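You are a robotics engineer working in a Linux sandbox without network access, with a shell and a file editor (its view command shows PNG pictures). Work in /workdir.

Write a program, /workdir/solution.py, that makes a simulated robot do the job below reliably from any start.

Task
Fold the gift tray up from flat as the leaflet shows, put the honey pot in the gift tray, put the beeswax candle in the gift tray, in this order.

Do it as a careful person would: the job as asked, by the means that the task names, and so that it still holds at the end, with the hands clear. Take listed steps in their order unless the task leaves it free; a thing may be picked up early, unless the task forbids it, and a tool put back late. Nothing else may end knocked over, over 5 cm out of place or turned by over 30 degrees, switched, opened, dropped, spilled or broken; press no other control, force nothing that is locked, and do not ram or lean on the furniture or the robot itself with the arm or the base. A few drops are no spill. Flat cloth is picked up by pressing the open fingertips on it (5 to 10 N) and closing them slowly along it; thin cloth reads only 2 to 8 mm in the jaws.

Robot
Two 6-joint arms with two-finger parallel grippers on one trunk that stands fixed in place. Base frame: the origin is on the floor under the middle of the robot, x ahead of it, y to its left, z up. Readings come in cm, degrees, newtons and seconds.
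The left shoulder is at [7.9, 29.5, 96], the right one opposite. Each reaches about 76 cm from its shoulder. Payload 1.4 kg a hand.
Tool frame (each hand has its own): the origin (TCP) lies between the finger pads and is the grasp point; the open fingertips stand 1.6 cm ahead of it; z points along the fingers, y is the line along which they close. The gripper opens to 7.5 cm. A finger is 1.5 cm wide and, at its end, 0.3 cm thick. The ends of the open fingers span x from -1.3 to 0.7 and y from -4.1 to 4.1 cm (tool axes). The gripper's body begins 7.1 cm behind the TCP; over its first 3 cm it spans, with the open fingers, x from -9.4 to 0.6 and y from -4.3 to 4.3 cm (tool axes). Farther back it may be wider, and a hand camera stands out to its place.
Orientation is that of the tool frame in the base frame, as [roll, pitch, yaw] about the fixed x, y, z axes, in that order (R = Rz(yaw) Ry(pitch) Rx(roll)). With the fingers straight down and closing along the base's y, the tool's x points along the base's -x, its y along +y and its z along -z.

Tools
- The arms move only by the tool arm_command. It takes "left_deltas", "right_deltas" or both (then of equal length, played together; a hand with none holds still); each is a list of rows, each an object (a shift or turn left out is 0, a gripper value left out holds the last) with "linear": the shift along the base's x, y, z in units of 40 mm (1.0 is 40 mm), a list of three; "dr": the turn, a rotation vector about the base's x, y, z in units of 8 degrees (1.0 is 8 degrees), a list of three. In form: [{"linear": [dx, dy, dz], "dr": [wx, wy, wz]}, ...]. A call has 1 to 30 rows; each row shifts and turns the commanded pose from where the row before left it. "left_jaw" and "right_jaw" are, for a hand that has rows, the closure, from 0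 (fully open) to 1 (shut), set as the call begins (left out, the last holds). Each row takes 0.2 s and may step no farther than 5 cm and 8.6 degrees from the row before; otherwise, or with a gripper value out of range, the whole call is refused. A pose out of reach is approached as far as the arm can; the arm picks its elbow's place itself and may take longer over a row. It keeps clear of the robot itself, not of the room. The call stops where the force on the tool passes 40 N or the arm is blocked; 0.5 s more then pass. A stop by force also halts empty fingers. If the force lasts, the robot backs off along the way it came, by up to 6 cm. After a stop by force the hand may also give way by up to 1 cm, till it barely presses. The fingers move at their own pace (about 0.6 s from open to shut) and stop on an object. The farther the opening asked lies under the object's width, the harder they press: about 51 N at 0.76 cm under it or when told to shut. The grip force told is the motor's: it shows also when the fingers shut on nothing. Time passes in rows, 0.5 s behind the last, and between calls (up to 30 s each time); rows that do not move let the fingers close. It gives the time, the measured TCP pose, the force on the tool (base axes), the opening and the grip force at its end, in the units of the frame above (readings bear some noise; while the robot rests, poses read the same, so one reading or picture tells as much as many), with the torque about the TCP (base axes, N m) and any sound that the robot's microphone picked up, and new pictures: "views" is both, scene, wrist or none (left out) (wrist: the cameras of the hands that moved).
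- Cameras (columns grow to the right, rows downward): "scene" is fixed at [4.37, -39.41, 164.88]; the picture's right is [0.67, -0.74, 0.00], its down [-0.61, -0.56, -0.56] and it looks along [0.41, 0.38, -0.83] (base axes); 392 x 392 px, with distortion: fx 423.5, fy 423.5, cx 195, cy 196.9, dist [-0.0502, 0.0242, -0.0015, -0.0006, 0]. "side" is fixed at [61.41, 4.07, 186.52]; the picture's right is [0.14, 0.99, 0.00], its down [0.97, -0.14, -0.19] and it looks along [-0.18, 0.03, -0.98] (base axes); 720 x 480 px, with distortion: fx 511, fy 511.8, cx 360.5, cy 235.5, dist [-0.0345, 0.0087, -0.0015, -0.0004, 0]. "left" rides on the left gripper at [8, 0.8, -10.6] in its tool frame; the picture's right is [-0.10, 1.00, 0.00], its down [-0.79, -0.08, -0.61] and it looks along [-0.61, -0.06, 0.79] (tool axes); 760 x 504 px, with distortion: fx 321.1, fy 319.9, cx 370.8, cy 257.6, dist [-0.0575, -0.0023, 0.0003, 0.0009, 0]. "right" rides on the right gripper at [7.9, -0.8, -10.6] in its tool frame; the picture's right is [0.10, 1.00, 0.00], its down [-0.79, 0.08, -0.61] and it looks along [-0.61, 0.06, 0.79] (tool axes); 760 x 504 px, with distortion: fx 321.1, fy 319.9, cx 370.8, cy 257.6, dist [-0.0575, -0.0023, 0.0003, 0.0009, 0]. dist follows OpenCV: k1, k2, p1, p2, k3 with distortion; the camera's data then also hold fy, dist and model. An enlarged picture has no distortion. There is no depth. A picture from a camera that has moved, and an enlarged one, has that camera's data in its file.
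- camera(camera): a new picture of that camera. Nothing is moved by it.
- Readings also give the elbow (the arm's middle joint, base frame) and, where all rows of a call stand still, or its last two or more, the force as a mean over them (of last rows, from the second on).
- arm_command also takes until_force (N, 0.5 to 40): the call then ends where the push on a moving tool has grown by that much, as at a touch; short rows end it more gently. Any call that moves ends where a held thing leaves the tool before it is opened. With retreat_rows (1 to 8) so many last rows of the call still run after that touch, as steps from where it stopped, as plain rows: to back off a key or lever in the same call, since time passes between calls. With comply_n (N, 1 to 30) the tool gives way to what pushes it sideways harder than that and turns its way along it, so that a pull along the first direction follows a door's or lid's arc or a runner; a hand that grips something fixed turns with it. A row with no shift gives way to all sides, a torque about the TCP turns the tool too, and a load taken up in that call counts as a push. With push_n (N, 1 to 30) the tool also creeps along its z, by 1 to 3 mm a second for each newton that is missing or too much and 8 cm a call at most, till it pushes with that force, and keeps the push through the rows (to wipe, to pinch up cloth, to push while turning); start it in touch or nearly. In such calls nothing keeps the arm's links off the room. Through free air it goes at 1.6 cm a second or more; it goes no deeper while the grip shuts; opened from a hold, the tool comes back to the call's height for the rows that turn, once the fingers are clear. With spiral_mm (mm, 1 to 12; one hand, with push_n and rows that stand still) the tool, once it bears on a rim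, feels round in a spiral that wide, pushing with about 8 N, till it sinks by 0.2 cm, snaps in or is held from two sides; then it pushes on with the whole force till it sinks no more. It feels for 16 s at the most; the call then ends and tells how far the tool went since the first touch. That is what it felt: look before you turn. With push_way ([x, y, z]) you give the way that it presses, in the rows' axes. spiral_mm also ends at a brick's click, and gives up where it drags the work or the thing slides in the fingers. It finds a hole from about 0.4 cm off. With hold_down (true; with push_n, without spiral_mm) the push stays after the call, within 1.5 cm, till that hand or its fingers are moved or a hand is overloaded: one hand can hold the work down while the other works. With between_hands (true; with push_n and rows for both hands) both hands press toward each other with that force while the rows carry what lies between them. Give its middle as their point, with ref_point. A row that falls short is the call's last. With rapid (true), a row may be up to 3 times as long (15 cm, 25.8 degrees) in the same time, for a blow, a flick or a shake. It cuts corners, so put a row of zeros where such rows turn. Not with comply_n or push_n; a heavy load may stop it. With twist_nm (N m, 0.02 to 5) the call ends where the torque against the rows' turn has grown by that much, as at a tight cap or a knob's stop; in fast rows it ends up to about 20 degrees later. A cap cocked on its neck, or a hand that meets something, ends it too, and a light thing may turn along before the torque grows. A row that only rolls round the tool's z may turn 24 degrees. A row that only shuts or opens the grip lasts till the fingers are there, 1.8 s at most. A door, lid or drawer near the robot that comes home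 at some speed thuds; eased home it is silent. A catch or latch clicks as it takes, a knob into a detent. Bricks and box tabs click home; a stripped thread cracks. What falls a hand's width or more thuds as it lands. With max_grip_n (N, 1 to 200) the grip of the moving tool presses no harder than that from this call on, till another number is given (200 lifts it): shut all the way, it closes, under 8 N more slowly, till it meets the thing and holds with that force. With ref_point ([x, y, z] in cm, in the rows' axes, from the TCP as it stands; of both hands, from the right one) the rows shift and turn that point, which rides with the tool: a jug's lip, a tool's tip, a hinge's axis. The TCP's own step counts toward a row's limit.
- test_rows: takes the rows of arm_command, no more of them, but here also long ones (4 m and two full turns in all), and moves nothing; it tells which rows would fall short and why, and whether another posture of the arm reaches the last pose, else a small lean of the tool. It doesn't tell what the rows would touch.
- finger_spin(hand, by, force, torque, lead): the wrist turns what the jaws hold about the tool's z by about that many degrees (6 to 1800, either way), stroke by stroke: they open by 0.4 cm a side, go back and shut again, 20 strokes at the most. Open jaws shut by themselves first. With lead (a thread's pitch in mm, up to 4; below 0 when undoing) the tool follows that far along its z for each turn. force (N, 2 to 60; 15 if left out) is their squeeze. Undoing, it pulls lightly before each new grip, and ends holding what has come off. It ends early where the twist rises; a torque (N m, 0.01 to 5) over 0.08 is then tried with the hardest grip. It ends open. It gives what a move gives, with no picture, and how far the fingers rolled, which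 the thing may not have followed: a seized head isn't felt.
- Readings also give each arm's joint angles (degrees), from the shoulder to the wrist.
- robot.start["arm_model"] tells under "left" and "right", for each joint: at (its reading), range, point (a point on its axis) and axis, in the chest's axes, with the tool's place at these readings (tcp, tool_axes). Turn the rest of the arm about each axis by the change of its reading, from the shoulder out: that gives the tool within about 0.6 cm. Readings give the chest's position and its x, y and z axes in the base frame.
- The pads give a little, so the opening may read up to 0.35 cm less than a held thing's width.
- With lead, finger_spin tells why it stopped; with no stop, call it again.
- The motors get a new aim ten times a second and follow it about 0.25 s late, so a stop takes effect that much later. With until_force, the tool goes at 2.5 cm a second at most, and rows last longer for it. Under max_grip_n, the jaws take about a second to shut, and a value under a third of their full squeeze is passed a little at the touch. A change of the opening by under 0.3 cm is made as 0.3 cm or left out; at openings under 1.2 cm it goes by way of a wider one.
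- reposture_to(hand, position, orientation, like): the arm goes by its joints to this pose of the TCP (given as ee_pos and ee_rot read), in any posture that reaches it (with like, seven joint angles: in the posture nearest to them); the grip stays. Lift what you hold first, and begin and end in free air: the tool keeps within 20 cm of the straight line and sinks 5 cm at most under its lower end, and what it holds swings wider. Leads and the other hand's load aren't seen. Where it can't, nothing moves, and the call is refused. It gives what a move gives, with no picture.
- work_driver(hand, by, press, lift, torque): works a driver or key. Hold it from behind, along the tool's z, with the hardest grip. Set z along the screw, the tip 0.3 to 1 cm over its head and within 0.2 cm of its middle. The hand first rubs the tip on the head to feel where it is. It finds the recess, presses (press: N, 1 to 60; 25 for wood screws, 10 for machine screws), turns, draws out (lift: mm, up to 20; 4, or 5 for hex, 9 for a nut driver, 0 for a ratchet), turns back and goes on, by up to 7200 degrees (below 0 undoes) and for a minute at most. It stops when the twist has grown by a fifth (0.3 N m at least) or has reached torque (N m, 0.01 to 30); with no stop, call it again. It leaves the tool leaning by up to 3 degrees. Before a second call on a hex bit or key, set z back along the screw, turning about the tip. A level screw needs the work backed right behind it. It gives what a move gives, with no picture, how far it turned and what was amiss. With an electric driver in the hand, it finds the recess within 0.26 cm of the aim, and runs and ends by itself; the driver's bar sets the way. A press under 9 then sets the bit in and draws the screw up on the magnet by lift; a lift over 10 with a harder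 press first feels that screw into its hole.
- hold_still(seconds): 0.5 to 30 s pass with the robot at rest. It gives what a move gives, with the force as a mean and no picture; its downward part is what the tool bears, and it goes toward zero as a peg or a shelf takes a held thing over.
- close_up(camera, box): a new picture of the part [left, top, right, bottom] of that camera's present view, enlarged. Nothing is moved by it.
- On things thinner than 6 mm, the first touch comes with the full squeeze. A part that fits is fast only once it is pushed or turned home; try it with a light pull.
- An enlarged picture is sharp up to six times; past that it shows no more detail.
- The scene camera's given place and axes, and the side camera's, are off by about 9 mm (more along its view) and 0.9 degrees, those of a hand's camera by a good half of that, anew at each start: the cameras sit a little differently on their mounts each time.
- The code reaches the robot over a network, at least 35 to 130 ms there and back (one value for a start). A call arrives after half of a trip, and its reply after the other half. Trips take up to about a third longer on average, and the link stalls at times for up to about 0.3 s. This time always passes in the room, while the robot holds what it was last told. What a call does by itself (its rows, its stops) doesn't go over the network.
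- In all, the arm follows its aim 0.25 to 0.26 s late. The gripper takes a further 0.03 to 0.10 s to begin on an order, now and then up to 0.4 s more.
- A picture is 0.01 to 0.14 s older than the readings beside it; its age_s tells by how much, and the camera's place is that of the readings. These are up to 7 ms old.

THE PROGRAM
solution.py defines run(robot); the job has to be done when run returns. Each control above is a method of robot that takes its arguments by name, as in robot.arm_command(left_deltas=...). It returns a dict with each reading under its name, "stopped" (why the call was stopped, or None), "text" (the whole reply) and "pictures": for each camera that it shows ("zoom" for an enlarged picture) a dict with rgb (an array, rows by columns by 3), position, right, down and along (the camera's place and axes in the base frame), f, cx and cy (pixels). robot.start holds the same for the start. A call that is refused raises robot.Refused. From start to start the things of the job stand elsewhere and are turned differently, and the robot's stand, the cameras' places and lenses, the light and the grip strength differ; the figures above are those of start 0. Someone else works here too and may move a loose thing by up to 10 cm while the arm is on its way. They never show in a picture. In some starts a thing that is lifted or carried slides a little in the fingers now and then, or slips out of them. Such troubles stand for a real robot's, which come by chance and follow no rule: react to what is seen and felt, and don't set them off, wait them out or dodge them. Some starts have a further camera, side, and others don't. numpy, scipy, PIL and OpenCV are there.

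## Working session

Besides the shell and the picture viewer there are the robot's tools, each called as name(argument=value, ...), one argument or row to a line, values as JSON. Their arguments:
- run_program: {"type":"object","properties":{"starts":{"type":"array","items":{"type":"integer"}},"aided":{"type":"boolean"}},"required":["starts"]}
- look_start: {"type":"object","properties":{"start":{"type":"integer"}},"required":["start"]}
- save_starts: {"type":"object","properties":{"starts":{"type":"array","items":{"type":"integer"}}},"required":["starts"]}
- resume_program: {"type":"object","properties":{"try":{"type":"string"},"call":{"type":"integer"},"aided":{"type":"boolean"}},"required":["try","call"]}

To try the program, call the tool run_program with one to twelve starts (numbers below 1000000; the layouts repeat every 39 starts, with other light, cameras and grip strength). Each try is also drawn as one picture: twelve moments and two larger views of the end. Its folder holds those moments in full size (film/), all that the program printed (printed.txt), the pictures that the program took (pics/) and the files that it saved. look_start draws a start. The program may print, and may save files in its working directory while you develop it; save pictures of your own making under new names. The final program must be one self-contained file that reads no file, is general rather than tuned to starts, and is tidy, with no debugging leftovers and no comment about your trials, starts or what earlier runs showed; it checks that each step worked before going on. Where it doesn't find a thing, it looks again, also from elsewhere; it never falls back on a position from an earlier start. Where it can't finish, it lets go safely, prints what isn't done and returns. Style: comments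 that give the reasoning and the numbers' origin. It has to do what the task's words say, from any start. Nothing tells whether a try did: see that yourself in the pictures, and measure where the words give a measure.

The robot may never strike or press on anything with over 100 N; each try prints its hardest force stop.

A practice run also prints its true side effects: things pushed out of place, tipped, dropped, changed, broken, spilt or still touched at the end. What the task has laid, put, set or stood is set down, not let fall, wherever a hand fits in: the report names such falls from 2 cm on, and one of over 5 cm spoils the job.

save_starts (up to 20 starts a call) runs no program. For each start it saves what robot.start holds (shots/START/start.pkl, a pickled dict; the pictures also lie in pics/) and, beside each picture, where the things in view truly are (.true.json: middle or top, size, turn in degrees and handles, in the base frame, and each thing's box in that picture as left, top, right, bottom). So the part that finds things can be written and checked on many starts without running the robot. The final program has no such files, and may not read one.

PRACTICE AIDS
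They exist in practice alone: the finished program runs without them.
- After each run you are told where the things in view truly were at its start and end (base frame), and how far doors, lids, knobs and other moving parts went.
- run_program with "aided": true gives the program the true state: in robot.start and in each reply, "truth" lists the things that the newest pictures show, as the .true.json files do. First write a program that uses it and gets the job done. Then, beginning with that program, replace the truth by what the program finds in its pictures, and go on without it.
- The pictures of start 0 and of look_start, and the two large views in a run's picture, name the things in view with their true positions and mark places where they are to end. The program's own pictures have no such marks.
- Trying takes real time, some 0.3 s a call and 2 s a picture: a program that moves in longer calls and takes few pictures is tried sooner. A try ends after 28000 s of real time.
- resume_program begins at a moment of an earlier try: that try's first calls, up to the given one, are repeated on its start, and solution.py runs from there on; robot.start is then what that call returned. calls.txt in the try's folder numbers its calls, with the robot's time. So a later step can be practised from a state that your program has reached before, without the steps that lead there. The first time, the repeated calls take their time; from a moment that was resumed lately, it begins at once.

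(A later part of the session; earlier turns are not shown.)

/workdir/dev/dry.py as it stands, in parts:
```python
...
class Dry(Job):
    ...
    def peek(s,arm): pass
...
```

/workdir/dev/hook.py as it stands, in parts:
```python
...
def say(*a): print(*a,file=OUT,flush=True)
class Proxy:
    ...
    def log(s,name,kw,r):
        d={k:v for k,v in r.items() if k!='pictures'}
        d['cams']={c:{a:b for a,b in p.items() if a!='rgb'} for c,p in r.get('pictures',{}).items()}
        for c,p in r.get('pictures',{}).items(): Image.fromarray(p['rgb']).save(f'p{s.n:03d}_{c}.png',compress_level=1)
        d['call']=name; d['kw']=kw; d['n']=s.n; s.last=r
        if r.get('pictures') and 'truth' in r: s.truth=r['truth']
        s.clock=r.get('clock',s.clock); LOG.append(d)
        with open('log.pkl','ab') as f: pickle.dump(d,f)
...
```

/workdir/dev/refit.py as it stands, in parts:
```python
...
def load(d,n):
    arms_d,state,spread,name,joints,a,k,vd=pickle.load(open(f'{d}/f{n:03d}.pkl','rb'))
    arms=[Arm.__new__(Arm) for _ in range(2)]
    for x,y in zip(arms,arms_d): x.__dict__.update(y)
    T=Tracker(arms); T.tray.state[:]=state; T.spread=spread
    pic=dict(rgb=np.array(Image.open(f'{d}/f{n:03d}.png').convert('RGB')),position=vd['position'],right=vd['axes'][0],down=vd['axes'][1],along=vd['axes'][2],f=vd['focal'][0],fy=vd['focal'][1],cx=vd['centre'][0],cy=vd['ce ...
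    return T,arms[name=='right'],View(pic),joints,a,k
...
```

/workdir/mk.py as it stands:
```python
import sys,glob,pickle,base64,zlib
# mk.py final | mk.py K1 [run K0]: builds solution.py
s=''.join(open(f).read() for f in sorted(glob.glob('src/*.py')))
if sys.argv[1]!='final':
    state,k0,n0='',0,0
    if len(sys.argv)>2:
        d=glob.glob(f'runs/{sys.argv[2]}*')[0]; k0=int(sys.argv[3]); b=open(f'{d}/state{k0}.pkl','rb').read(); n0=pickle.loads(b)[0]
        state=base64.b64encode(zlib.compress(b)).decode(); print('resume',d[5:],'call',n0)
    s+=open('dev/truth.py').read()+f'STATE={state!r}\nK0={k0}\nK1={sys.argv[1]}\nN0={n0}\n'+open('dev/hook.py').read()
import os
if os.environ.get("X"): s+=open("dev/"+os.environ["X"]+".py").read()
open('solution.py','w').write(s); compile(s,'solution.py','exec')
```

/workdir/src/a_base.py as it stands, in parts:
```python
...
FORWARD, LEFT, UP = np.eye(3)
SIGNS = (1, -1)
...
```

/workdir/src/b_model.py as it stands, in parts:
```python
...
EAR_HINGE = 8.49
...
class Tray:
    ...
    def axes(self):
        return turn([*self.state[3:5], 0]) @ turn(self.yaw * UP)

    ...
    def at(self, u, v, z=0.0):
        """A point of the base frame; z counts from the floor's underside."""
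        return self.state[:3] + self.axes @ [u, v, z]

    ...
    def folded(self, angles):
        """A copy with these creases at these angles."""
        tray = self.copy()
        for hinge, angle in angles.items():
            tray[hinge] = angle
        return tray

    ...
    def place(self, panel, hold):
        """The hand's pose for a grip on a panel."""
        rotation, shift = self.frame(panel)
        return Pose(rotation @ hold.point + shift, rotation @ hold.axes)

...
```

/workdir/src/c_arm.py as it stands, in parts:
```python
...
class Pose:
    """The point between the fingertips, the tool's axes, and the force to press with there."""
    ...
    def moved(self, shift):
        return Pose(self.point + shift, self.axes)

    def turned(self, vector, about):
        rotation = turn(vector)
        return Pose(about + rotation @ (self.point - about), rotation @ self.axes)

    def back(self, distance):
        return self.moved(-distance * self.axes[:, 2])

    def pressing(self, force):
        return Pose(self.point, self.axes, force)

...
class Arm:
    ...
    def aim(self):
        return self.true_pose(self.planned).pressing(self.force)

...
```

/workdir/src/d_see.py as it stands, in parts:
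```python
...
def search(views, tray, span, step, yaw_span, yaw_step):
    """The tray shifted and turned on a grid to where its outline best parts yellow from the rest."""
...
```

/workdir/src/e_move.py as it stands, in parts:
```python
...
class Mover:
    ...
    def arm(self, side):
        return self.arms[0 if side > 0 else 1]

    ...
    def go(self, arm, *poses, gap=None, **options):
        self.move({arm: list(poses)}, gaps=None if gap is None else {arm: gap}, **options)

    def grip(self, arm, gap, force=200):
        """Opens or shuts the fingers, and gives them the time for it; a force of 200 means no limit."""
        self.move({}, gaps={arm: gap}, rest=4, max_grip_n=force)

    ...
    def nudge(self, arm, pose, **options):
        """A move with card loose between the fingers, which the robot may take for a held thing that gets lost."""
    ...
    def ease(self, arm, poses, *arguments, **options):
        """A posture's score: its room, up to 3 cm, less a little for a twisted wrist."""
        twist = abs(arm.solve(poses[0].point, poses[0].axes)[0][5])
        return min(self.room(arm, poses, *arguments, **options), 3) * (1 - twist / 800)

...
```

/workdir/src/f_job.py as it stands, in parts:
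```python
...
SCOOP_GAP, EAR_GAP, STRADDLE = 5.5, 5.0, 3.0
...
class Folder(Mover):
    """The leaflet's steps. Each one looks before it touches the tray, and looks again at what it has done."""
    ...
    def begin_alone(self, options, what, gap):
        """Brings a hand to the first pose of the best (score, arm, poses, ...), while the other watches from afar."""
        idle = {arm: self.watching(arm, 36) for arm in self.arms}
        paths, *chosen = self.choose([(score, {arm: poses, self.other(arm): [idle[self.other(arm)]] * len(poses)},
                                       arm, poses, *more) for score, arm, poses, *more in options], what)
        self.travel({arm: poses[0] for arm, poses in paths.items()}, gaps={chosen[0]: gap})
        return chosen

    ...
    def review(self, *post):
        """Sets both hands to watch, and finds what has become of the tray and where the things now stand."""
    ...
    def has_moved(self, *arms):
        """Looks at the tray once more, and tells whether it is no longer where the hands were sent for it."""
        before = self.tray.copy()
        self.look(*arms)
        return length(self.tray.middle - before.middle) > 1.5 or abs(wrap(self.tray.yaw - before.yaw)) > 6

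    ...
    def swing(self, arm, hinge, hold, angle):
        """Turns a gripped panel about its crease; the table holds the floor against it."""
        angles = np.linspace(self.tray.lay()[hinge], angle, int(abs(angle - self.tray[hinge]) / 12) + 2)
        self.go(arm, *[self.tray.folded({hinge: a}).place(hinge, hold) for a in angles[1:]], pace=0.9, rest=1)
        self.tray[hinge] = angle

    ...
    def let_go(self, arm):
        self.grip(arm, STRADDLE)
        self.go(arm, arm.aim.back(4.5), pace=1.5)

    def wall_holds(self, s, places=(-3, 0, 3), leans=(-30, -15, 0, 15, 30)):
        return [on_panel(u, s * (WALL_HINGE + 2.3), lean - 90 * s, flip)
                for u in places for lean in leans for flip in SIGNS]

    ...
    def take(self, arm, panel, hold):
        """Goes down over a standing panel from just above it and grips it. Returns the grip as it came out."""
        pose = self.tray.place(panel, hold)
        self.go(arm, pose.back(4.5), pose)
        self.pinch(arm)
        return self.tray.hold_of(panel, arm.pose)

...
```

```bash
cd /workdir && grep -E "peek|seat_tabs|!!|<<<" runs/054_start29/out.txt | cut -c1-200; ls runs/054_start29 | grep ^p | head -30
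```

```text
   peek 291 tips 6.7,0.2,0.5 8.7,0.2,0.5 (40.7,-0.6,0.0) y89.0 W82/84 E89/73/89/84 O89/72/96/32/1/1
292 t511 seat_tabs:1913 l 41.3,8.1,0.9 off -0.2,-0.2,-0.3 1° gap 0.86 38N
293 t512 seat_tabs:1914 l 41.3,8.1,0.9 off -0.2,-0.2,-0.3 1° gap 0.86 38N
   peek 294 tips 7.8,0.2,0.6 8.7,0.2,0.6 (40.7,-0.6,0.1) y89.0 W82/84 E90/72/90/84 O90/69/112/32/1/1
295 t514 seat_tabs:1916 l 41.3,8.1,0.9 off -0.2,-0.2,-0.3 1° gap 0.86 38N
296 t517 seat_tabs:1917 l 41.3,8.1,0.4 off -0.3,-0.2,-0.1 1° gap 0.86 38N F [  0.   0. -11.]
   peek 297 tips 7.9,0.3,0.3 8.7,0.3,0.3 (40.7,-0.6,0.0) y89.0 W82/84 E90/72/90/84 O90/68/112/31/1/1
298 t518 seat_tabs:1919 l 41.1,7.9,0.4 off -0.1,-0.3,0.1 0° gap 0.86 38N
299 t520 seat_tabs:1922 l 41.1,7.9,0.4 off -0.1,-0.3,0.1 0° gap 1.35
   peek 300 tips 7.3,0.4,0.5 8.7,0.4,0.5 (40.7,-0.6,0.0) y89.0 W82/84 E90/72/90/84 O90/66/111/31/1/1
301 t521 seat_tabs:1913 l 41.3,8.1,1.9 off -0.1,-0.3,-0.7 0° gap 1.38
302 t523 seat_tabs:1914 l 41.3,8.1,1.9 off -0.1,-0.2,-0.6 0° gap 0.84 57N
   peek 303 tips 7.9,0.1,1.3 8.7,0.1,1.3 (40.7,-0.5,0.1) y89.0 W82/84 E90/72/90/84 O90/66/114/31/1/1
304 t524 seat_tabs:1916 l 41.3,8.1,1.9 off -0.1,-0.2,-0.6 0° gap 0.89 15N
305 t530 seat_tabs:1917 l 41.3,8.1,1.4 off -0.1,-0.1,-1.2 1° gap 0.92 11N F [  0.   0. -22.]
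   peek 306 tips 7.9,0.1,0.2 8.8,0.1,0.2 (40.7,-0.5,0.0) y89.0 W82/84 E90/72/90/84 O90/67/113/31/1/1
307 t531 seat_tabs:1919 l 41.2,8.0,0.3 off -0.0,-0.3,0.2 0° gap 0.89 10N
308 t533 seat_tabs:1922 l 41.2,8.0,0.3 off -0.0,-0.0,0.2 1° gap 1.4
   peek 309 tips 7.6,0.2,0.4 9.0,0.1,0.4 (40.7,-0.5,0.0) y89.0 W82/84 E90/72/90/84 O90/67/113/31/1/1
310 t534 seat_tabs:1913 l 41.3,8.1,1.9 off -0.0,0.0,-0.9 0° gap 1.43
311 t536 seat_tabs:1914 l 41.3,8.1,1.9 off -0.1,-0.1,-0.7 0° gap 0.84 56N
   peek 312 tips 8.0,0.1,1.2 8.8,0.0,1.2 (40.7,-0.4,0.1) y89.0 W82/84 E90/72/90/84 O90/65/114/31/1/1
313 t537 seat_tabs:1916 l 41.3,8.1,1.9 off -0.0,-0.1,-0.7 0° gap 0.86 23N
315 t546 seat_tabs:1917 l 41.3,8.1,1.4 off -0.4,0.1,-1.1 1° gap 0.89 24N F [  0.   0. -30.]
   peek 316 tips 8.1,0.4,0.3 9.0,0.4,0.3 (40.7,-0.4,0.0) y89.0 W82/84 E90/71/90/84 O90/68/112/30/1/1
317 t547 seat_tabs:1919 l 41.0,8.2,0.3 off 0.3,-0.5,0.5 1° gap 0.86 23N
318 t548 seat_tabs:1922 l 41.0,8.2,0.3 off 0.0,-0.4,0.2 1° gap 1.38
   peek 319 tips 7.5,0.4,0.5 8.9,0.4,0.5 (40.7,-0.4,0.1) y89.0 W82/84 E90/71/90/84 O90/64/112/30/1/1
320 t550 seat_tabs:1924 l 41.0,8.2,0.3 off -0.0,-0.4,0.2 1° gap 3.0
321 t552 seat_tabs:1925 l 41.3,8.1,8.9 off -0.0,-0.2,-0.3 0° gap 2.97
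<<< (41.9,-0.7,0.0) y89.4 W81/83 E81/85/84/82 O48/51/56/30/1/1 | T (40.7,-0.4,0.0) y89.0 W82/84 E86/71/85/84 O51/40/68/30/1/1 edge 34.1
p270_right.png
p273_left.png
p274_right.png
p277_left.png
p291_right.png
p294_right.png
p297_right.png
p300_right.png
p303_right.png
p306_right.png
p309_right.png
p312_right.png
p316_right.png
p319_right.png
p324_left.png
p325_right.png
pics
printed.txt
```

```bash
cd /workdir && python3 - <<'E'
from PIL import Image
a=Image.open('runs/054_start29/p306_right.png'); print(a.size); a.resize((1140,756),Image.LANCZOS).save('v.png')
E
ls runs/054_start29/film | head -20
```

```text
(760, 504)
00_0s.png
01_24s.png
02_50s.png
03_81s.png
04_107s.png
05_138s.png
06_174s.png
07_223s.png
08_280s.png
09_369s.png
10_457s.png
11_556s.png
```

View /workdir/v.png

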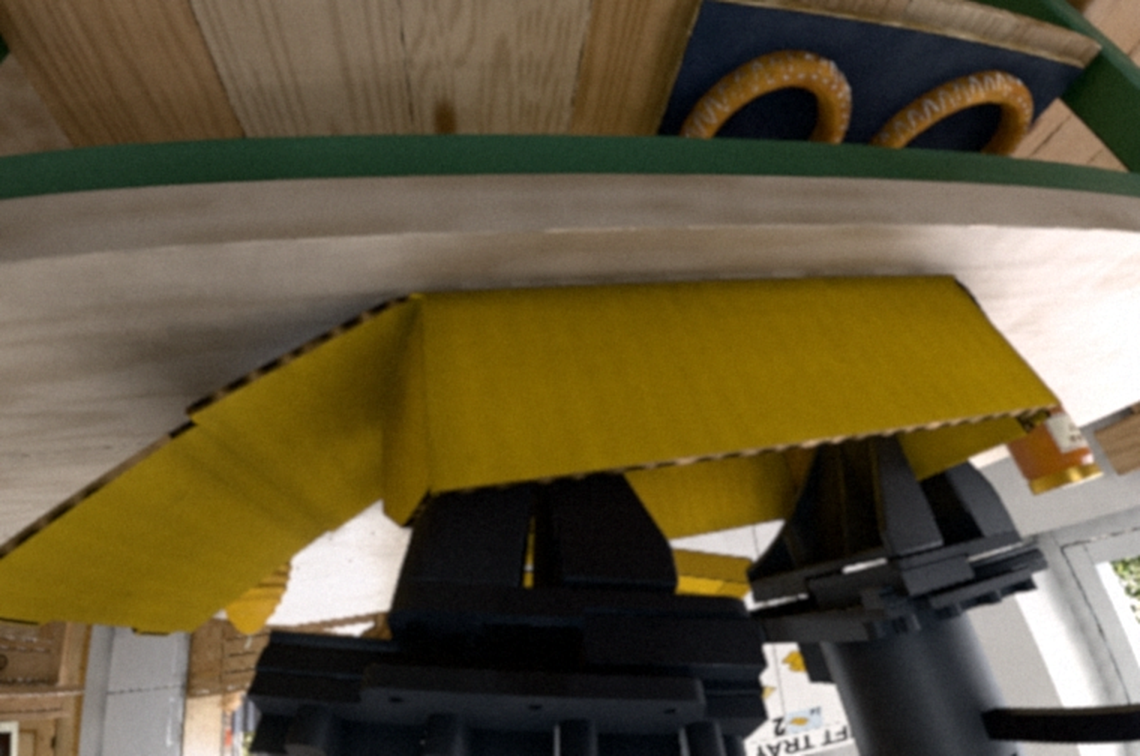

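```bash
cd /workdir && python3 - <<'E'
import pickle
f=open('runs/054_start29/log.pkl','rb'); L=[]
while True:
    try: L.append(pickle.load(f))
    except EOFError: break
for d in L:
    if d['n']==306:
        for t in d['truth']:
            if 'tray' in t['name']: print({k:v for k,v in t.items() if k!='box'})
for d in L:
    if d['call']=='arm_command' and 290<d['n']<320: print(d['n'],len(d['kw'].get('left_deltas',[])),d['left_force'],d['left_ee_pos'],d['left_finger_gap'],d['left_finger_force'])
E
for R in runs/04[0-9]_* runs/05[0-3]_*; do [ -f $R/out.txt ] && python3 - $R <<'E'
import sys,re
W='';n=0;inroll=False
for l in open(sys.argv[1]+'/out.txt'):
    if l.startswith('>>>'): inroll='roll' in l; n=0; click=None; Wp=W; g=[]
    m=re.search(r'\| T.*? W(\S+) E(\S+)',l)
    if m: W=m.group(1)+' E'+m.group(2)
    if inroll and 'insist' in l and n==0: Wp=W
    if inroll and 'seat_tabs' in l and '-11.' in l: n+=1; g.append(l.split('gap')[1].split('F')[0].split()[-1])
    if inroll and 'click' in l and click is None: click=(n+1)
    if inroll and l.startswith('<<<') and n: print(sys.argv[1][5:],'W',Wp,'drags',n,g,'click' if click else 'NO')
E
done
```

```text
{'name': 'gift tray', 'centre': [40.7, -0.5, 74.1], 'size': [17.6, 11.3, 0.3], 'yaw': 89.0, 'tilt': 0, 'foot_top_z': [74.0, 74.3]}
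{'name': 'gift tray inside', 'top': [40.3, -0.5, 74.3], 'size': [13.2, 8.6], 'yaw': 89.0}
{'name': 'gift tray right outer wall', 'centre': [40.9, 8.3, 76.8], 'moves': 'turns', 'axis': [1.0, -0.02, 0.0], 'pivot': [40.9, 8.3, 74.1], 'now': 90.1, 'shut_open': [90.0, 0.0]}
{'name': 'gift tray right inner wall', 'centre': [40.9, 7.7, 77.1], 'handles': [[40.9, 7.7, 75.3]], 'moves': 'turns', 'axis': [1.0, -0.02, 0.0], 'pivot': [40.9, 7.7, 79.7], 'now': 112.6, 'shut_open': [90.0, 0.0]}
{'name': 'gift tray right back ear', 'centre': [37.3, 8.1, 77.0], 'handles': [[39.3, 8.0, 76.9]], 'moves': 'turns', 'axis': [0.14, 0.0, -0.99], 'pivot': [34.8, 8.1, 76.8], 'now': 89.6, 'shut_open': [90.0, 0.0]}
{'name': 'gift tray right wall top', 'centre': [40.9, 8.0, 79.6], 'moves': 'turns', 'axis': [1.0, -0.02, 0.0], 'pivot': [40.9, 8.3, 79.4], 'now': 67.3, 'shut_open': [90.0, 0.0]}
{'name': 'gift tray left back ear', 'centre': [36.9, -9.7, 77.0], 'handles': [[38.8, -10.4, 76.8]], 'moves': 'turns', 'axis': [-0.14, 0.0, 0.99], 'pivot': [34.5, -8.9, 76.8], 'now': 71.6, 'shut_open': [90.0, 0.0]}
{'name': 'gift tray right front ear', 'centre': [44.3, 7.9, 76.9], 'handles': [[42.3, 8.0, 76.7]], 'moves': 'turns', 'axis': [0.11, 0.0, 0.99], 'pivot': [46.8, 7.9, 76.9], 'now': 89.6, 'shut_open': [90.0, 0.0]}
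{'name': 'gift tray back wall', 'centre': [34.7, -0.4, 76.8], 'moves': 'turns', 'axis': [0.02, 1.0, 0.0], 'pivot': [35.1, -0.4, 74.1], 'now': 82.1, 'shut_open': [90.0, 0.0]}
{'name': 'gift tray left outer wall', 'centre': [40.5, -11.6, 75.5], 'moves': 'turns', 'axis': [-1.0, 0.02, 0.0], 'pivot': [40.6, -9.3, 74.1], 'now': 31.0, 'shut_open': [90.0, 0.0]}
{'name': 'gift tray left front ear', 'centre': [44.0, -9.3, 76.9], 'handles': [[42.0, -9.5, 76.7]], 'moves': 'turns', 'axis': [-0.11, 0.0, -0.99], 'pivot': [46.5, -9.1, 76.9], 'now': 84.1, 'shut_open': [90.0, 0.0]}
{'name': 'gift tray left wall top', 'centre': [40.5, -14.2, 77.1], 'moves': 'turns', 'axis': [-1.0, 0.02, 0.0], 'pivot': [40.5, -13.9, 76.9], 'now': 1.2, 'shut_open': [90.0, 0.0]}
{'name': 'gift tray front wall', 'centre': [46.7, -0.6, 76.8], 'moves': 'turns', 'axis': [-0.02, -1.0, 0.0], 'pivot': [46.4, -0.6, 74.1], 'now': 83.8, 'shut_open': [90.0, 0.0]}
{'name': 'gift tray left inner wall', 'centre': [40.4, -16.6, 78.7], 'handles': [[40.4, -18.2, 79.7]], 'moves': 'turns', 'axis': [-1.0, 0.02, 0.0], 'pivot': [40.5, -14.5, 77.2], 'now': 1.2, 'shut_open': [90.0, 0.0]}
292 1 [3.4, -4.5, -3.4] [40.06, 8.11, 76.02] 0.86 37.5
293 4 [3.8, -5.8, -3.1] [40.05, 8.12, 76.02] 0.86 37.7
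295 4 [3.6, -4.8, -1.9] [40.05, 8.13, 76.02] 0.86 37.7
296 15 [0.4, -3.3, 16.0] [40.0, 8.17, 75.79] 0.86 37.7
298 1 [1.8, -1.5, 5.5] [39.89, 7.88, 75.92] 0.86 37.7
299 4 [2.7, -0.6, 4.0] [39.88, 7.87, 75.92] 1.35 0.1
301 2 [-0.6, -0.7, -3.9] [40.2, 8.05, 76.66] 1.38 0.6
302 4 [2.4, -2.4, 0.2] [40.19, 8.16, 76.72] 0.84 56.7
304 4 [1.6, -1.9, 0.7] [40.19, 8.17, 76.74] 0.89 15.0
305 27 [0.1, -1.3, 20.3] [40.17, 8.22, 75.7] 0.92 10.7
307 2 [1.9, -1.3, 6.3] [40.15, 7.97, 75.88] 0.89 10.0
308 4 [-0.4, 0.1, 4.8] [40.14, 8.17, 75.89] 1.4 0.0
310 2 [-0.6, -1.2, -4.2] [40.26, 8.39, 76.48] 1.43 0.3
311 4 [4.3, -3.0, 0.2] [40.22, 8.27, 76.63] 0.84 56.0
313 4 [3.5, -3.3, -0.2] [40.24, 8.26, 76.64] 0.86 23.2
314 18 [0.7, -2.6, 15.3] [40.24, 8.27, 76.27] 0.86 23.3
315 18 [-1.1, -1.6, 29.3] [39.9, 8.44, 75.79] 0.89 24.3
317 2 [5.9, -1.5, 7.3] [40.13, 8.01, 76.3] 0.86 23.0
318 4 [2.3, -1.4, 3.1] [39.89, 8.04, 76.0] 1.38 0.5
045_start3 W 86/88 E85/84/85/85 drags 1 ['6N'] click
045_start3 W 92/88 E90/86/90/85 drags 2 ['34N', '6N'] click
047_start3 W 86/88 E?/82/90/85 drags 1 ['6N'] click
049_start13 W 90/85 E86/83/86/72 drags 1 ['5N'] click
049_start13 W 90/89 E90/85/90/85 drags 2 ['9N', '9N'] click
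049_start24 W 83/86 E85/85/84/85 drags 2 ['5N', '6N'] click
049_start24 W 88/88 E89/85/90/85 drags 1 ['6N'] click
050_start19 W 85/86 E85/84/85/84 drags 3 ['32N', '10N', '10N'] NO
050_start19 W 86/86 E90/80/90/84 drags 1 ['10N'] click
050_start19 W 88/88 E89/80/90/84 drags 1 ['6N'] click
050_start2 W 85/86 E85/85/84/85 drags 1 ['5N'] click
050_start2 W 88/88 E90/85/90/85 drags 1 ['5N'] click
052_start0 W 85/85 E84/84/85/84 drags 2 ['9N', '5N'] click
052_start23 W 85/85 E86/73/84/85 drags 1 ['5N'] click
052_start23 W 89/88 E90/85/90/85 drags 1 ['6N'] click
052_start25 W 84/85 E85/85/85/85 drags 2 ['5N', '5N'] click
052_start25 W 88/88 E90/85/90/85 drags 2 ['25N', '10N'] click
052_start26 W 85/86 E86/78/84/84 drags 1 ['6N'] click
053_start0 W 86/83 E84/84/85/85 drags 3 ['30N', '9N', '9N'] click
053_start0 W 88/87 E90/84/90/85 drags 1 ['5N'] click
053_start14 W 83/85 E85/83/84/84 drags 1 ['6N'] click
053_start14 W 86/88 E89/82/90/83 drags 2 ['9N', '6N'] click
053_start16 W 86/85 E86/85/85/84 drags 1 ['4N'] click
053_start16 W 86/88 E90/85/90/84 drags 3 ['32N', '10N', '6N'] click
053_start29 W 82/85 E85/85/84/84 drags 3 ['5N', '6N', '10N'] NO
053_start29 W 81/84 E86/70/85/84 drags 1 ['0.0'] NO
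053_start29 W 80/84 E86/69/84/84 drags 3 ['0.24', '0.27', '0.24'] NO
053_start5 W 78/90 E85/85/84/84 drags 3 ['8N', '9N', '9N'] NO
053_start5 W 80/86 E86/84/85/85 drags 3 ['0.0', '0.0', '0.0'] NO
053_start5 W 85/86 E86/79/85/85 drags 3 ['0.0', '0.0', '0.0'] NO
053_start5 W 84/86 E86/75/85/85 drags 3 ['0.0', '0.0', '0.0'] NO
053_start5 W 83/86 E86/72/85/85 drags 3 ['0.0', '0.0', '0.0'] NO
```

```bash
cd /workdir && cat > dev/x4.py <<'E'

def seat_tabs(self, arm, e):
    tray=self.tray; axes0=arm.aim.axes; ax=e*tray.axes[:,1]
    def P(z,tilt=0,u=EAR_HINGE): 
        p=Pose(tray.at(e*u,0,z),axes0); return p.turned(tilt*ax,p.point)
    def pk(t): say('  ##',t); self.peek(arm); return 'click' in self.heard
    def trials():
        self.nudge(arm,P(0.9),gap=1.4,rest=3); yield 'gap1.4'
        self.grip(arm,0,3); self.grip(arm,0,3); yield 'pinch3'
        self.nudge(arm,P(0.4).pressing(-8*UP),rest=2); yield 'drag3'
        self.nudge(arm,arm.pose); self.grip(arm,1.3); self.nudge(arm,P(3.5),rest=2); yield 'up3.5'
        self.grip(arm,0,5); self.grip(arm,0,5); yield 'pinch5'
        self.nudge(arm,P(2.5).pressing(-6*UP),rest=2,pace=0.3); yield 'drag5'
        self.nudge(arm,P(1.0).pressing(-6*UP),rest=2,pace=0.3); yield 'drag5'
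        self.nudge(arm,arm.pose); self.grip(arm,1.3); self.nudge(arm,P(2.2),rest=2); self.grip(arm,0,8); self.grip(arm,0,8)
        self.nudge(arm,P(2.2,-10),rest=2); yield 'tilt in'
        self.nudge(arm,P(1.0,-10).pressing(-9*UP),rest=2,pace=0.3); yield 'drag'
        self.nudge(arm,arm.pose); self.grip(arm,1.3); self.nudge(arm,P(2.2),rest=2); self.grip(arm,0,8); self.grip(arm,0,8)
        self.nudge(arm,P(2.2,10),rest=2); yield 'tilt out'
        self.nudge(arm,P(1.0,10).pressing(-9*UP),rest=2,pace=0.3); yield 'drag'
        self.nudge(arm,P(1.0,0).pressing(-6*UP),rest=2,pace=0.3); yield 'upright'
    for t in trials():
        if pk(t): break
    self.nudge(arm,arm.pose)
    self.grip(arm, STRADDLE,200)
    self.go(arm, P(8), pace=1.5)
Folder.seat_tabs=seat_tabs
E
X=x4 python3 mk.py 16 053_start29 15
```

```text
resume 053_start29 call 270
```

resume_program(
  try="053_start29",
  call=270,
  aided=true,
)

```text
start 29: the program ran to its end; ended at 571 s after 67 calls; force stops 0; side effects: none; picture: runs/055_start29/film.png
truly, at the start (base frame, cm): gift tray middle [52.3, 7.9, 74.1], turned -62.0 degrees; honey pot middle [54.6, 38.7, 77.2], turned -115.0 degrees; gift tray inside top [52.7, 8.1, 74.3], turned -62.0 degrees; beeswax candle middle [59.5, -22.4, 76.7], turned -92.0 degrees; gift tray left inner wall middle [44.3, 23.4, 74.1], turned to -0.0 degrees (shut 90.0, open 0.0); gift tray left wall top middle [45.6, 20.8, 74.1], turned to -0.0 degrees (shut 90.0, open 0.0)
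truly, at the end (base frame, cm): gift tray middle [40.8, 0.0, 74.1], turned 91.0 degrees; honey pot middle [54.6, 38.7, 77.2], turned -115.0 degrees; gift tray inside top [40.4, 0.0, 74.3], turned 91.0 degrees; beeswax candle middle [59.5, -22.4, 76.7], turned -92.0 degrees; gift tray right inner wall middle [40.7, 9.7, 79.9], turned to 69.1 degrees (shut 90.0, open 0.0); gift tray left inner wall middle [41.0, -16.2, 78.6], turned to 1.2 degrees (shut 90.0, open 0.0); gift tray right wall top middle [40.7, 12.1, 78.6], turned to 39.5 degrees (shut 90.0, open 0.0); gift tray left wall top middle [40.9, -13.7, 77.0], turned to 1.1 degrees (shut 90.0, open 0.0); gift tray left back ear middle [37.2, -9.4, 77.0], turned to 70.8 degrees (shut 90.0, open 0.0); gift tray right back ear middle [37.1, 8.6, 77.0], turned to 85.7 degrees (shut 90.0, open 0.0); gift tray right outer wall middle [40.7, 10.5, 76.2], turned to 51.2 degrees (shut 90.0, open 0.0); gift tray right front ear middle [44.2, 8.7, 76.9], turned to 84.6 degrees (shut 90.0, open 0.0); gift tray left front ear middle [44.4, -8.7, 76.9], turned to 84.0 degrees (shut 90.0, open 0.0); gift tray left outer wall middle [40.9, -11.2, 75.5], turned to 30.4 degrees (shut 90.0, open 0.0); gift tray back wall middle [34.8, -0.1, 76.8], turned to 81.8 degrees (shut 90.0, open 0.0); gift tray front wall middle [46.7, 0.0, 76.8], turned to 83.7 degrees (shut 90.0, open 0.0)
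truly, parts that move: gift tray left inner wall turns from 90 (shut) to 0 (open) degrees: -0 at the start, -0 to 1.3 on the way, 1.2 at the end; gift tray left wall top turns from 90 (shut) to 0 (open) degrees: -0 at the start, -0 to 1.3 on the way, 1.1 at the end; gift tray right inner wall turns from 90 (shut) to 0 (open) degrees: 1.1 at the start, 1.1 to 115.8 on the way, 69.1 at the end; gift tray right wall top turns from 90 (shut) to 0 (open) degrees: 1.2 at the start, 1.2 to 75.4 on the way, 39.5 at the end; gift tray left back ear turns from 90 (shut) to 0 (open) degrees: 85.2 at the start, 70.8 to 85.2 on the way, 70.8 at the end; gift tray right back ear turns from 90 (shut) to 0 (open) degrees: 84.9 at the start, 84.9 to 104.8 on the way, 85.7 at the end; gift tray left front ear turns from 90 (shut) to 0 (open) degrees: 84.1 at the start, 84 to 84.1 on the way, 84 at the end; gift tray left outer wall turns from 90 (shut) to 0 (open) degrees: 32 at the start, 30.4 to 32 on the way, 30.4 at the end
reached step 16
```

```bash
cd /workdir && cat > pk.sh <<'E'
#!/bin/bash
R=$(ls -d /workdir/runs/* | tail -1); grep -E "##|peek|!!|<<<|FAILED|Error|gap" $R/out.txt | awk '/gap/&&!/##/{g=$0; sub(/.*off/,"off",g); next} /##/{t=$2$3; next} /peek/{sub(/\(.*y-?[0-9.]+/,""); print t, $0, "|", g; next} {print}' | cut -c1-190
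E
chmod +x pk.sh; ./pk.sh
```

```text
   !! 291 ['stopped=stopped in row 2 (left hand): the held thing left the tool; the commanded pose is now the measured one']
gap1.4    peek 294 tips 7.5,0.3,0.6 8.9,0.3,0.6  W82/84 E90/72/90/84 O90/67/108/32/1/1 | off -0.3,-0.3,-0.3 0° gap 1.4
pinch3    peek 297 tips 8.0,0.4,0.6 8.9,0.3,0.6  W82/84 E90/72/90/84 O90/68/112/31/1/1 | off -0.3,-0.0,-0.3 1° gap 0.92 7N
drag3    peek 299 tips 8.0,0.3,0.3 8.9,0.3,0.3  W82/84 E90/72/90/84 O90/68/112/31/1/1 | off -0.3,-0.0,-0.1 1° gap 0.92 5N F [ 0.  0. -8.]
up3.5    peek 303 tips 7.6,0.1,2.6 9.0,0.1,2.6  W82/84 E90/72/90/84 O90/62/111/31/1/1 | off -0.1,-0.2,-0.9 1° gap 1.35 1N
pinch5    peek 306 tips 8.1,0.1,2.6 8.9,0.1,2.6  W82/84 E90/72/90/84 O90/64/116/31/1/1 | off -0.1,-0.0,-0.9 1° gap 0.84 34N
drag5    peek 308 tips 8.1,0.1,2.4 8.9,0.1,2.4  W82/84 E90/72/90/84 O90/64/116/31/1/1 | off -0.1,-0.0,-0.1 0° gap 0.84 33N F [ 0.  0. -6.]
drag5    peek 310 tips 8.0,0.1,2.3 8.9,0.1,2.3  W82/84 E90/72/90/84 O90/64/116/31/1/1 | off -0.1,-0.0,1.3 0° gap 0.84 33N F [ 0.  0. -6.]
tiltin    peek 317 tips 7.8,-0.1,2.9 8.7,-0.2,3.1  W82/84 E90/72/90/84 O90/65/115/31/1/1 | off 0.2,-0.3,0.8 3° gap 0.95 35N
drag    peek 319 tips 7.8,-0.3,1.8 9.0,-0.3,2.0  W82/84 E90/72/90/84 O90/67/113/31/1/1 | off 0.3,-0.1,0.9 1° gap 1.27 11N F [ 0.  0. -9.]
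tiltout    peek 326 tips 7.8,0.2,1.9 9.1,0.2,1.7  W82/84 E90/71/90/84 O90/61/114/31/1/1 | off -0.2,-0.1,-0.4 1° gap 1.3 8N
drag    peek 328 tips 7.9,0.3,1.7 9.2,0.3,1.5  W82/84 E90/71/90/84 O90/62/113/31/1/1 | off -0.3,0.1,0.6 1° gap 1.35 11N F [ 0.  0. -9.]
upright    peek 330 tips 7.9,0.4,0.4 9.0,0.4,0.4  W82/84 E90/71/90/84 O90/64/113/31/1/1 | off -0.4,-0.0,-0.6 1° gap 1.13 5N F [ 0.  0. -6.]
<<< (41.9,-0.3,0.0) y90.5 W81/83 E82/86/83/82 O50/64/40/30/1/1 | T (40.8,0.0,0.0) y91.0 W82/84 E86/71/85/84 O51/40/69/30/1/1 edge 34.1
```

```bash
cd /workdir && cat > dev/x4.py <<'E'

roll0=Folder.roll_end
def roll_end(self,e):
    tray=self.tray
    for s in SIGNS:
        wall=('wall',s); options=[]
        for arm,hold in itertools.product(self.arms,self.wall_holds(s)):
            poses=[tray.folded({wall:a}).place(wall,hold) for a in (tray[wall],100)]
            poses=[poses[0].back(4.5)]+poses
            options.append((self.ease(arm,poses,STRADDLE,tray,wall),arm,poses,hold))
        arm,_,hold=self.begin_alone(options,'square',STRADDLE)
        self.has_moved(*self.arms)
        hold=self.take(arm,wall,hold); self.peek(arm)
        self.swing(arm,wall,hold,100); self.peek(arm); self.swing(arm,wall,hold,90); self.peek(arm); self.let_go(arm); self.peek(arm)
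        self.review()
    roll0(self,e)
Folder.roll_end=roll_end
def seat_tabs(self, arm, e):
    self.peek(arm)
    for height, pinch, push in ((0.9,6,11),(1.9,6,11),(1.4,6,11)):
        pose = Pose(self.tray.at(e * EAR_HINGE, 0, height), arm.aim.axes)
        self.nudge(arm, pose, gap=0 if height < 1 else None)
        self.grip(arm, 0)
        self.peek(arm)
        self.grip(arm, 0, pinch)
        self.nudge(arm, pose.moved(-0.5 * UP).pressing(-push * UP), rest=2)
        self.peek(arm)
        self.nudge(arm, arm.pose)
        if "click" in self.heard:
            break
        self.grip(arm, 1.4)
    self.grip(arm, STRADDLE)
    self.go(arm, pose.moved(7 * UP), pace=1.5)
Folder.seat_tabs=seat_tabs
E
X=x4 python3 mk.py 16 053_start29 15
```

```text
resume 053_start29 call 270
```

resume_program(
  try="053_start29",
  call=270,
  aided=true,
)

```text
start 29: the program ran to its end; ended at 596 s after 85 calls; force stops 0; side effects: none; picture: runs/056_start29/film.png
truly, at the start (base frame, cm): gift tray middle [52.3, 7.9, 74.1], turned -62.0 degrees; honey pot middle [54.6, 38.7, 77.2], turned -115.0 degrees; gift tray inside top [52.7, 8.1, 74.3], turned -62.0 degrees; beeswax candle middle [59.5, -22.4, 76.7], turned -92.0 degrees; gift tray left inner wall middle [44.3, 23.4, 74.1], turned to -0.0 degrees (shut 90.0, open 0.0); gift tray left wall top middle [45.6, 20.8, 74.1], turned to -0.0 degrees (shut 90.0, open 0.0)
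truly, at the end (base frame, cm): gift tray middle [40.3, -0.7, 74.1], turned 90.0 degrees; honey pot middle [54.6, 38.7, 77.2], turned -115.0 degrees; gift tray inside top [39.9, -0.6, 74.3], turned 90.0 degrees; beeswax candle middle [59.5, -22.4, 76.7], turned -92.0 degrees; gift tray right inner wall middle [40.4, 9.0, 79.8], turned to 67.8 degrees (shut 90.0, open 0.0); gift tray left inner wall middle [40.3, -16.8, 78.6], turned to 1.2 degrees (shut 90.0, open 0.0); gift tray right wall top middle [40.4, 11.5, 78.6], turned to 42.8 degrees (shut 90.0, open 0.0); gift tray left wall top middle [40.3, -14.3, 77.0], turned to 1.1 degrees (shut 90.0, open 0.0); gift tray right back ear middle [36.8, 8.0, 77.0], turned to 85.7 degrees (shut 90.0, open 0.0); gift tray left back ear middle [36.7, -9.3, 77.0], turned to 85.8 degrees (shut 90.0, open 0.0); gift tray right outer wall middle [40.4, 9.8, 76.2], turned to 51.3 degrees (shut 90.0, open 0.0); gift tray left front ear middle [43.8, -9.4, 76.9], turned to 84.7 degrees (shut 90.0, open 0.0); gift tray right front ear middle [43.8, 8.1, 76.9], turned to 84.6 degrees (shut 90.0, open 0.0); gift tray left outer wall middle [40.3, -11.8, 75.5], turned to 30.6 degrees (shut 90.0, open 0.0); gift tray back wall middle [34.3, -0.6, 76.8], turned to 81.9 degrees (shut 90.0, open 0.0); gift tray front wall middle [46.3, -0.7, 76.8], turned to 84.3 degrees (shut 90.0, open 0.0)
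truly, parts that move: gift tray left inner wall turns from 90 (shut) to 0 (open) degrees: -0 at the start, -0 to 1.3 on the way, 1.2 at the end; gift tray left wall top turns from 90 (shut) to 0 (open) degrees: -0 at the start, -0 to 1.3 on the way, 1.1 at the end; gift tray right inner wall turns from 90 (shut) to 0 (open) degrees: 1.1 at the start, 1.1 to 114 on the way, 67.8 at the end; gift tray right wall top turns from 90 (shut) to 0 (open) degrees: 1.2 at the start, 1.1 to 80 on the way, 42.8 at the end; gift tray left back ear turns from 90 (shut) to 0 (open) degrees: 85.2 at the start, 85.2 to 87.7 on the way, 85.8 at the end; gift tray right back ear turns from 90 (shut) to 0 (open) degrees: 84.9 at the start, 84.9 to 99.9 on the way, 85.7 at the end; gift tray left front ear turns from 90 (shut) to 0 (open) degrees: 84.1 at the start, 84.1 to 87.7 on the way, 84.7 at the end; gift tray left outer wall turns from 90 (shut) to 0 (open) degrees: 32 at the start, 30.6 to 32 on the way, 30.6 at the end
reached step 16
```

```bash
cd /workdir && ./pk.sh
```

```text
    peek 277 tips 2.7,6.3,2.1 2.7,6.1,2.1  W81/85 E85/85/84/84 O32/1/1/32/1/1 | off -0.2,-0.3,-0.3 0° gap 0.19
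    peek 279 tips 2.7,4.4,2.9 2.7,4.6,2.9  W92/85 E88/88/84/84 O31/1/1/32/1/1 | off 0.8,0.0,0.7 3° gap 0.22
    peek 281 tips 2.4,5.7,2.2 2.4,5.5,2.2  W90/85 E86/86/84/84 O31/1/1/32/1/1 | off 0.0,-0.2,0.1 1° gap 0.19
    peek 284 tips 2.5,4.2,6.3 2.5,7.2,6.3  W85/85 E86/86/84/84 O31/1/1/31/1/1 | off -0.0,-0.1,-0.3 0° gap 3.0
    peek 294 tips 2.8,-6.1,2.6 2.8,-5.9,2.6  W85/84 E86/86/84/84 O31/1/1/31/1/1 | off 0.1,-0.2,0.2 1° gap 0.19
    peek 296 tips 2.5,-4.9,3.6 2.5,-4.7,3.5  W85/92 E86/86/88/88 O31/1/1/31/1/1 | off -0.4,-0.3,0.9 1° gap 0.24
    peek 298 tips 2.6,-5.8,2.7 2.6,-5.6,2.7  W85/90 E86/86/85/85 O31/1/1/31/1/1 | off 0.1,-0.2,0.1 1° gap 0.19
    peek 301 tips 0.4,-7.2,5.9 0.4,-4.2,5.9  W84/87 E86/86/85/85 O31/1/1/31/1/1 | off 0.1,-0.2,-0.6 0° gap 3.0
    peek 325 tips 6.8,0.1,0.5 8.9,0.1,0.5  W82/84 E90/86/89/85 O89/75/92/31/1/1 | off -0.1,-0.1,-0.3 0° gap 2.08 2N F [-0. -0. -3.]
    peek 328 tips 8.0,0.1,0.5 8.8,0.1,0.5  W82/84 E90/86/90/85 O90/68/112/31/1/1 | off -0.1,-0.1,-0.4 0° gap 0.84 47N
    peek 331 tips 8.0,0.1,0.3 8.9,0.1,0.3  W82/84 E90/86/90/85 O90/68/112/31/1/1 | off -0.1,-0.0,-0.1 0° gap 0.92 10N F [  0.   0. -11.]
    peek 336 tips 8.0,0.0,1.2 8.9,0.0,1.2  W82/84 E90/86/90/85 O90/66/114/31/1/1 | off -0.0,-0.1,-0.7 0° gap 0.84 57N
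    peek 339 tips 8.0,-0.0,0.5 8.9,-0.0,0.5  W82/84 E90/86/90/85 O90/67/113/31/1/1 | off 0.0,-0.0,-0.9 0° gap 0.92 6N F [  0.   0. -11.]
    peek 344 tips 8.0,-0.1,1.1 8.8,-0.1,1.1  W82/84 E90/86/90/85 O90/66/114/31/1/1 | off 0.1,-0.1,-0.3 0° gap 0.84 58N
    peek 347 tips 7.9,-0.0,0.3 8.8,-0.0,0.3  W82/84 E90/86/90/85 O90/67/113/31/1/1 | off 0.0,-0.1,-0.6 0° gap 0.92 6N F [  0.   0. -11.]
<<< (41.5,-0.9,0.0) y89.7 W81/83 E85/86/84/82 O50/64/41/30/1/2 | T (40.3,-0.7,0.0) y90.0 W82/84 E86/86/85/85 O51/43/68/31/1/1 edge 34.1
```

```bash
cd /workdir && for R in runs/0[34][0-9]_*; do if grep -q "peek" $R/out.txt 2>/dev/null && grep -q "click" $R/out.txt; then echo "## $R"; grep -E "peek|click" $R/out.txt | sed -E 's/\(.*y-?[0-9.]+//' | grep -B5 -A2 click | cut -c1-110; fi; done | head -90
```

```text
(no output)
```

```bash
cd /workdir && ls runs | head -70 | tr '\n' ' '; grep -l "click" runs/*/printed.txt runs/*/out.txt 2>/dev/null | head -20; grep -l peek runs/*/out.txt runs/*/printed.txt
```

```text
003_start1 004_start37 005_start37 006_start37 007_start11 007_start15 007_start20 007_start37 008_start20 008_start37 009_start16 009_start26 009_start33 010_start18 011_start18 012_start18 013_start18 014_start18 015_start18 016_start18 017_start18 017_start33 017_start5 018_start2 019_start23 020_start18 020_start19 020_start2 020_start24 021_start2 021_start24 022_start3 023_start3 024_start3 025_start3 026_start3 027_start3 028_start3 029_start3 030_start3 031_start3 032_start3 033_start3 034_start3 035_start3 036_start3 037_start3 038_start3 039_start3 040_start3 041_start3 042_start3 043_start3 044_start3 045_start3 046_start3 047_start3 048_start10 048_start12 048_start28 048_start34 048_start6 048_start7 048_start8 048_start9 049_start0 049_start13 049_start16 049_start2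 049_start24 runs/045_start3/out.txt
runs/047_start3/out.txt
runs/049_start13/out.txt
runs/049_start24/out.txt
runs/050_start19/out.txt
runs/050_start2/out.txt
runs/052_start0/out.txt
runs/052_start23/out.txt
runs/052_start25/out.txt
runs/052_start26/out.txt
runs/053_start0/out.txt
runs/053_start14/out.txt
runs/053_start16/out.txt
runs/035_start3/out.txt
runs/036_start3/out.txt
runs/038_start3/out.txt
runs/039_start3/out.txt
runs/040_start3/out.txt
runs/041_start3/out.txt
runs/042_start3/out.txt
runs/054_start29/out.txt
runs/055_start29/out.txt
runs/056_start29/out.txt
```

```bash
cd /workdir && for R in runs/03[5689]_* runs/04[012]_*; do echo "## $R"; grep -E "peek|heard|!!" $R/out.txt | sed -E 's/\(.*y-?[0-9.]+//' | tail -9 | cut -c1-100; done; cat dev/x2.py | head -40
```

```text
## runs/035_start3
   peek 354 tips 10.1,-0.2,7.7 14.7,-0.3,5.7  W76/80 E86/84/87/82 O80/5/4/31/1/1
   peek 356 tips 8.6,-0.3,7.7 13.2,-0.3,5.7  W76/80 E91/84/91/82 O91/6/4/31/1/1
   peek 358 tips 7.1,-0.2,7.2 11.7,-0.2,5.4  W76/80 E110/84/122/82 O95/28/11/31/1/1
   peek 360 tips 4.8,-0.0,6.2 9.5,-0.0,4.4  W76/79 E112/84/124/81 O95/65/12/31/1/1
   peek 362 tips 4.2,0.0,5.4 8.5,0.0,4.3  W76/79 E109/84/121/81 O94/60/35/31/1/1
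   peek 364 tips 4.7,-0.0,4.9 8.5,-0.0,4.5  W76/79 E109/84/120/81 O94/52/51/31/1/1
   peek 366 tips 5.6,0.0,4.7 8.5,0.0,4.6  W76/78 E107/84/110/80 O94/22/93/31/1/1
   peek 368 tips 7.1,-0.1,4.5 9.0,-0.1,4.5  W75/77 E90/83/90/80 O90/13/123/31/1/1
   peek 371 tips 7.4,-0.1,4.5 9.0,-0.1,4.4  W76/77 E89/83/90/80 O90/29/118/31/1/1
## runs/036_start3
   peek 254 tips -2.6,-3.5,3.0 -2.6,-3.5,3.0  W80/136 E-1/-1/-3/-3
   peek 256 tips -2.9,-3.7,2.6 -2.9,-3.7,2.6  W80/137 E-1/-1/-6/-6
   peek 258 tips -3.1,-3.6,2.3 -3.1,-3.6,2.3  W80/141 E-1/-1/-12/-12
   peek 260 tips -3.3,-3.3,1.9 -3.3,-3.3,1.9  W80/144 E-1/-1/-21/-21
   peek 286 tips 2.4,3.3,2.8 2.4,3.3,2.8  W138/87 E-7/-7/-12/-12
   peek 288 tips 2.4,3.1,2.5 2.4,3.1,2.5  W142/87 E-16/-16/-12/-12
   peek 290 tips 2.5,2.9,2.3 2.5,2.9,2.3  W146/87 E-26/-26/-12/-12
   peek 292 tips 2.5,2.8,2.0 2.5,2.8,2.0  W150/87 E-39/-39/-12/-12
   peek 294 tips 2.6,2.5,1.5 2.6,2.5,1.5  W159/87 E-71/-71/-12/-12
## runs/038_start3
   peek 401 tips 10.4,-0.5,7.5 15.1,-0.5,5.7  W85/88 E87/84/88/85 O76/5/4/32/1/1
   peek 403 tips 8.9,-0.4,7.5 13.5,-0.4,5.6  W85/88 E89/84/89/85 O88/4/4/32/1/1
   peek 405 tips 7.2,-0.4,7.0 11.9,-0.4,5.3  W85/88 E90/84/90/85 O91/36/10/32/1/1
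   peek 407 tips 4.2,0.1,6.3 8.8,0.2,4.4  W85/88 E90/84/90/85 O90/72/9/32/1/1
   peek 409 tips 4.2,0.2,5.0 8.6,0.2,3.9  W85/88 E90/84/90/85 O90/90/9/32/1/1
   peek 411 tips 4.7,0.2,3.6 8.7,0.2,3.3  W86/88 E90/84/90/85 O90/99/23/32/1/1
   peek 413 tips 5.9,0.2,3.0 8.7,0.2,2.9  W86/88 E90/84/90/85 O90/99/45/32/1/1
   peek 415 tips 7.0,-0.0,2.9 8.9,-0.0,2.9  W86/88 E90/84/90/85 O90/98/60/32/1/1
   peek 418 tips 7.1,0.0,2.9 8.9,0.0,2.9  W86/88 E89/84/90/85 O89/94/67/32/1/1
## runs/039_start3
   peek 405 tips 7.3,-0.4,7.0 11.9,-0.4,5.2  W85/88 E90/83/90/85 O91/35/10/32/1/1
   peek 407 tips 4.2,0.2,6.4 8.8,0.2,4.5  W85/88 E90/83/90/85 O90/71/9/32/1/1
   peek 409 tips 4.2,0.2,4.9 8.6,0.2,3.8  W85/88 E90/83/90/85 O90/92/9/32/1/1
   peek 411 tips 4.7,0.2,3.7 8.6,0.2,3.4  W86/88 E90/83/90/85 O90/98/22/32/1/1
   peek 413 tips 5.2,0.3,1.9 8.7,0.3,1.9  W86/88 E90/83/90/85 O90/98/46/32/1/1
   peek 415 tips 6.0,-0.2,0.6 8.9,-0.2,0.6  W86/88 E90/83/90/85 O90/98/60/32/1/1
   peek 417 tips 6.8,-0.2,0.7 8.9,-0.2,0.7  W86/88 E89/83/89/85 O89/82/85/32/1/1
   peek 420 tips 7.9,-0.2,0.6 8.8,-0.2,0.7  W86/87 E90/83/90/85 O90/70/110/32/1/1
   peek 423 tips 7.9,-0.2,0.6 8.8,-0.2,0.7  W86/87 E90/83/90/85 O90/70/110/32/1/1
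## runs/040_start3
   peek 434 tips 6.7,0.1,3.0 9.7,0.1,3.0  W86/87 E90/82/90/85 O90/70/109/32/1/1
   peek 437 tips 7.8,0.2,2.8 8.7,0.2,2.8  W86/87 E90/82/90/85 O90/70/110/32/1/1
    self.grip(arm,0,max_grip_n=3); self.wait(1); self.peek(arm); say(self.robot.last['left_finger_fo
## runs/041_start3
   peek 434 tips 6.7,0.1,3.1 9.7,0.1,3.1  W86/87 E90/82/90/85 O90/70/109/32/1/1
   peek 437 tips 7.8,0.2,2.8 8.7,0.1,2.9  W86/87 E90/82/90/85 O90/70/110/32/1/1
   peek 441 tips 7.9,0.2,2.7 8.8,0.2,2.7  W86/87 E90/82/90/85 O90/80/100/32/1/1
   peek 443 tips 7.7,0.1,1.9 8.7,0.1,1.9  W88/88 E90/82/90/85 O90/82/99/31/1/1
   peek 445 tips 7.9,0.1,0.3 8.8,0.1,0.3  W88/88 E90/82/90/85 O90/82/98/31/1/1
   peek 450 tips 7.2,0.2,0.4 10.2,0.2,0.4  W88/88 E90/82/90/85 O90/82/98/31/1/1
   peek 455 tips 8.2,0.2,5.6 8.2,0.2,5.6  W88/88 E90/82/90/85 O90/82/97/31/1/1
   peek 460 tips 8.4,0.1,8.6 8.4,0.1,8.6  W88/88 E90/82/90/85 O90/82/97/31/1/1
## runs/042_start3
   peek 467 tips 7.9,0.1,5.5 7.9,0.1,5.5  W88/88 E90/82/?/85 O90/82/97/31/1/1
   peek 471 tips 7.9,0.1,5.2 7.9,0.1,5.2  W88/88 E90/82/90/85 O90/94/87/31/1/1
   peek 473 tips 8.0,0.1,5.2 8.0,0.1,5.2  W88/88 E90/82/90/85 O90/94/86/31/1/1
   peek 475 tips 8.0,0.3,5.0 8.0,0.3,5.0  W88/88 E90/82/90/85 O90/95/86/31/1/1
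   peek 479 tips 8.4,0.1,8.7 8.4,0.1,8.7  W88/88 E90/82/90/85 O90/93/86/31/1/1

def _set_wall(self,s):
    insist0=self.insist
    def insist(arm,poses,limit):
        insist0(arm,poses,limit); self.peek(arm)
        n=self.tray.folded(('wall',s),155).face(('wall',s),0,0)[1]
        for F in FS:
            self.go(arm,arm.aim.pressing(-F*n),rest=3); self.peek(arm)
    self.insist=insist; Job.set_wall(self,s); del self.insist
def _next(self):
    global FS
    _next.n+=1; FS=[(8,12,16),(10,15,20,25)][_next.n-1]
    self._set_wall=_set_wall.__get__(self); f=self._set_wall; del self._set_wall
    return f,(-1,1)[_next.n-1]
_next.n=0; Job.next_fold=_next
```

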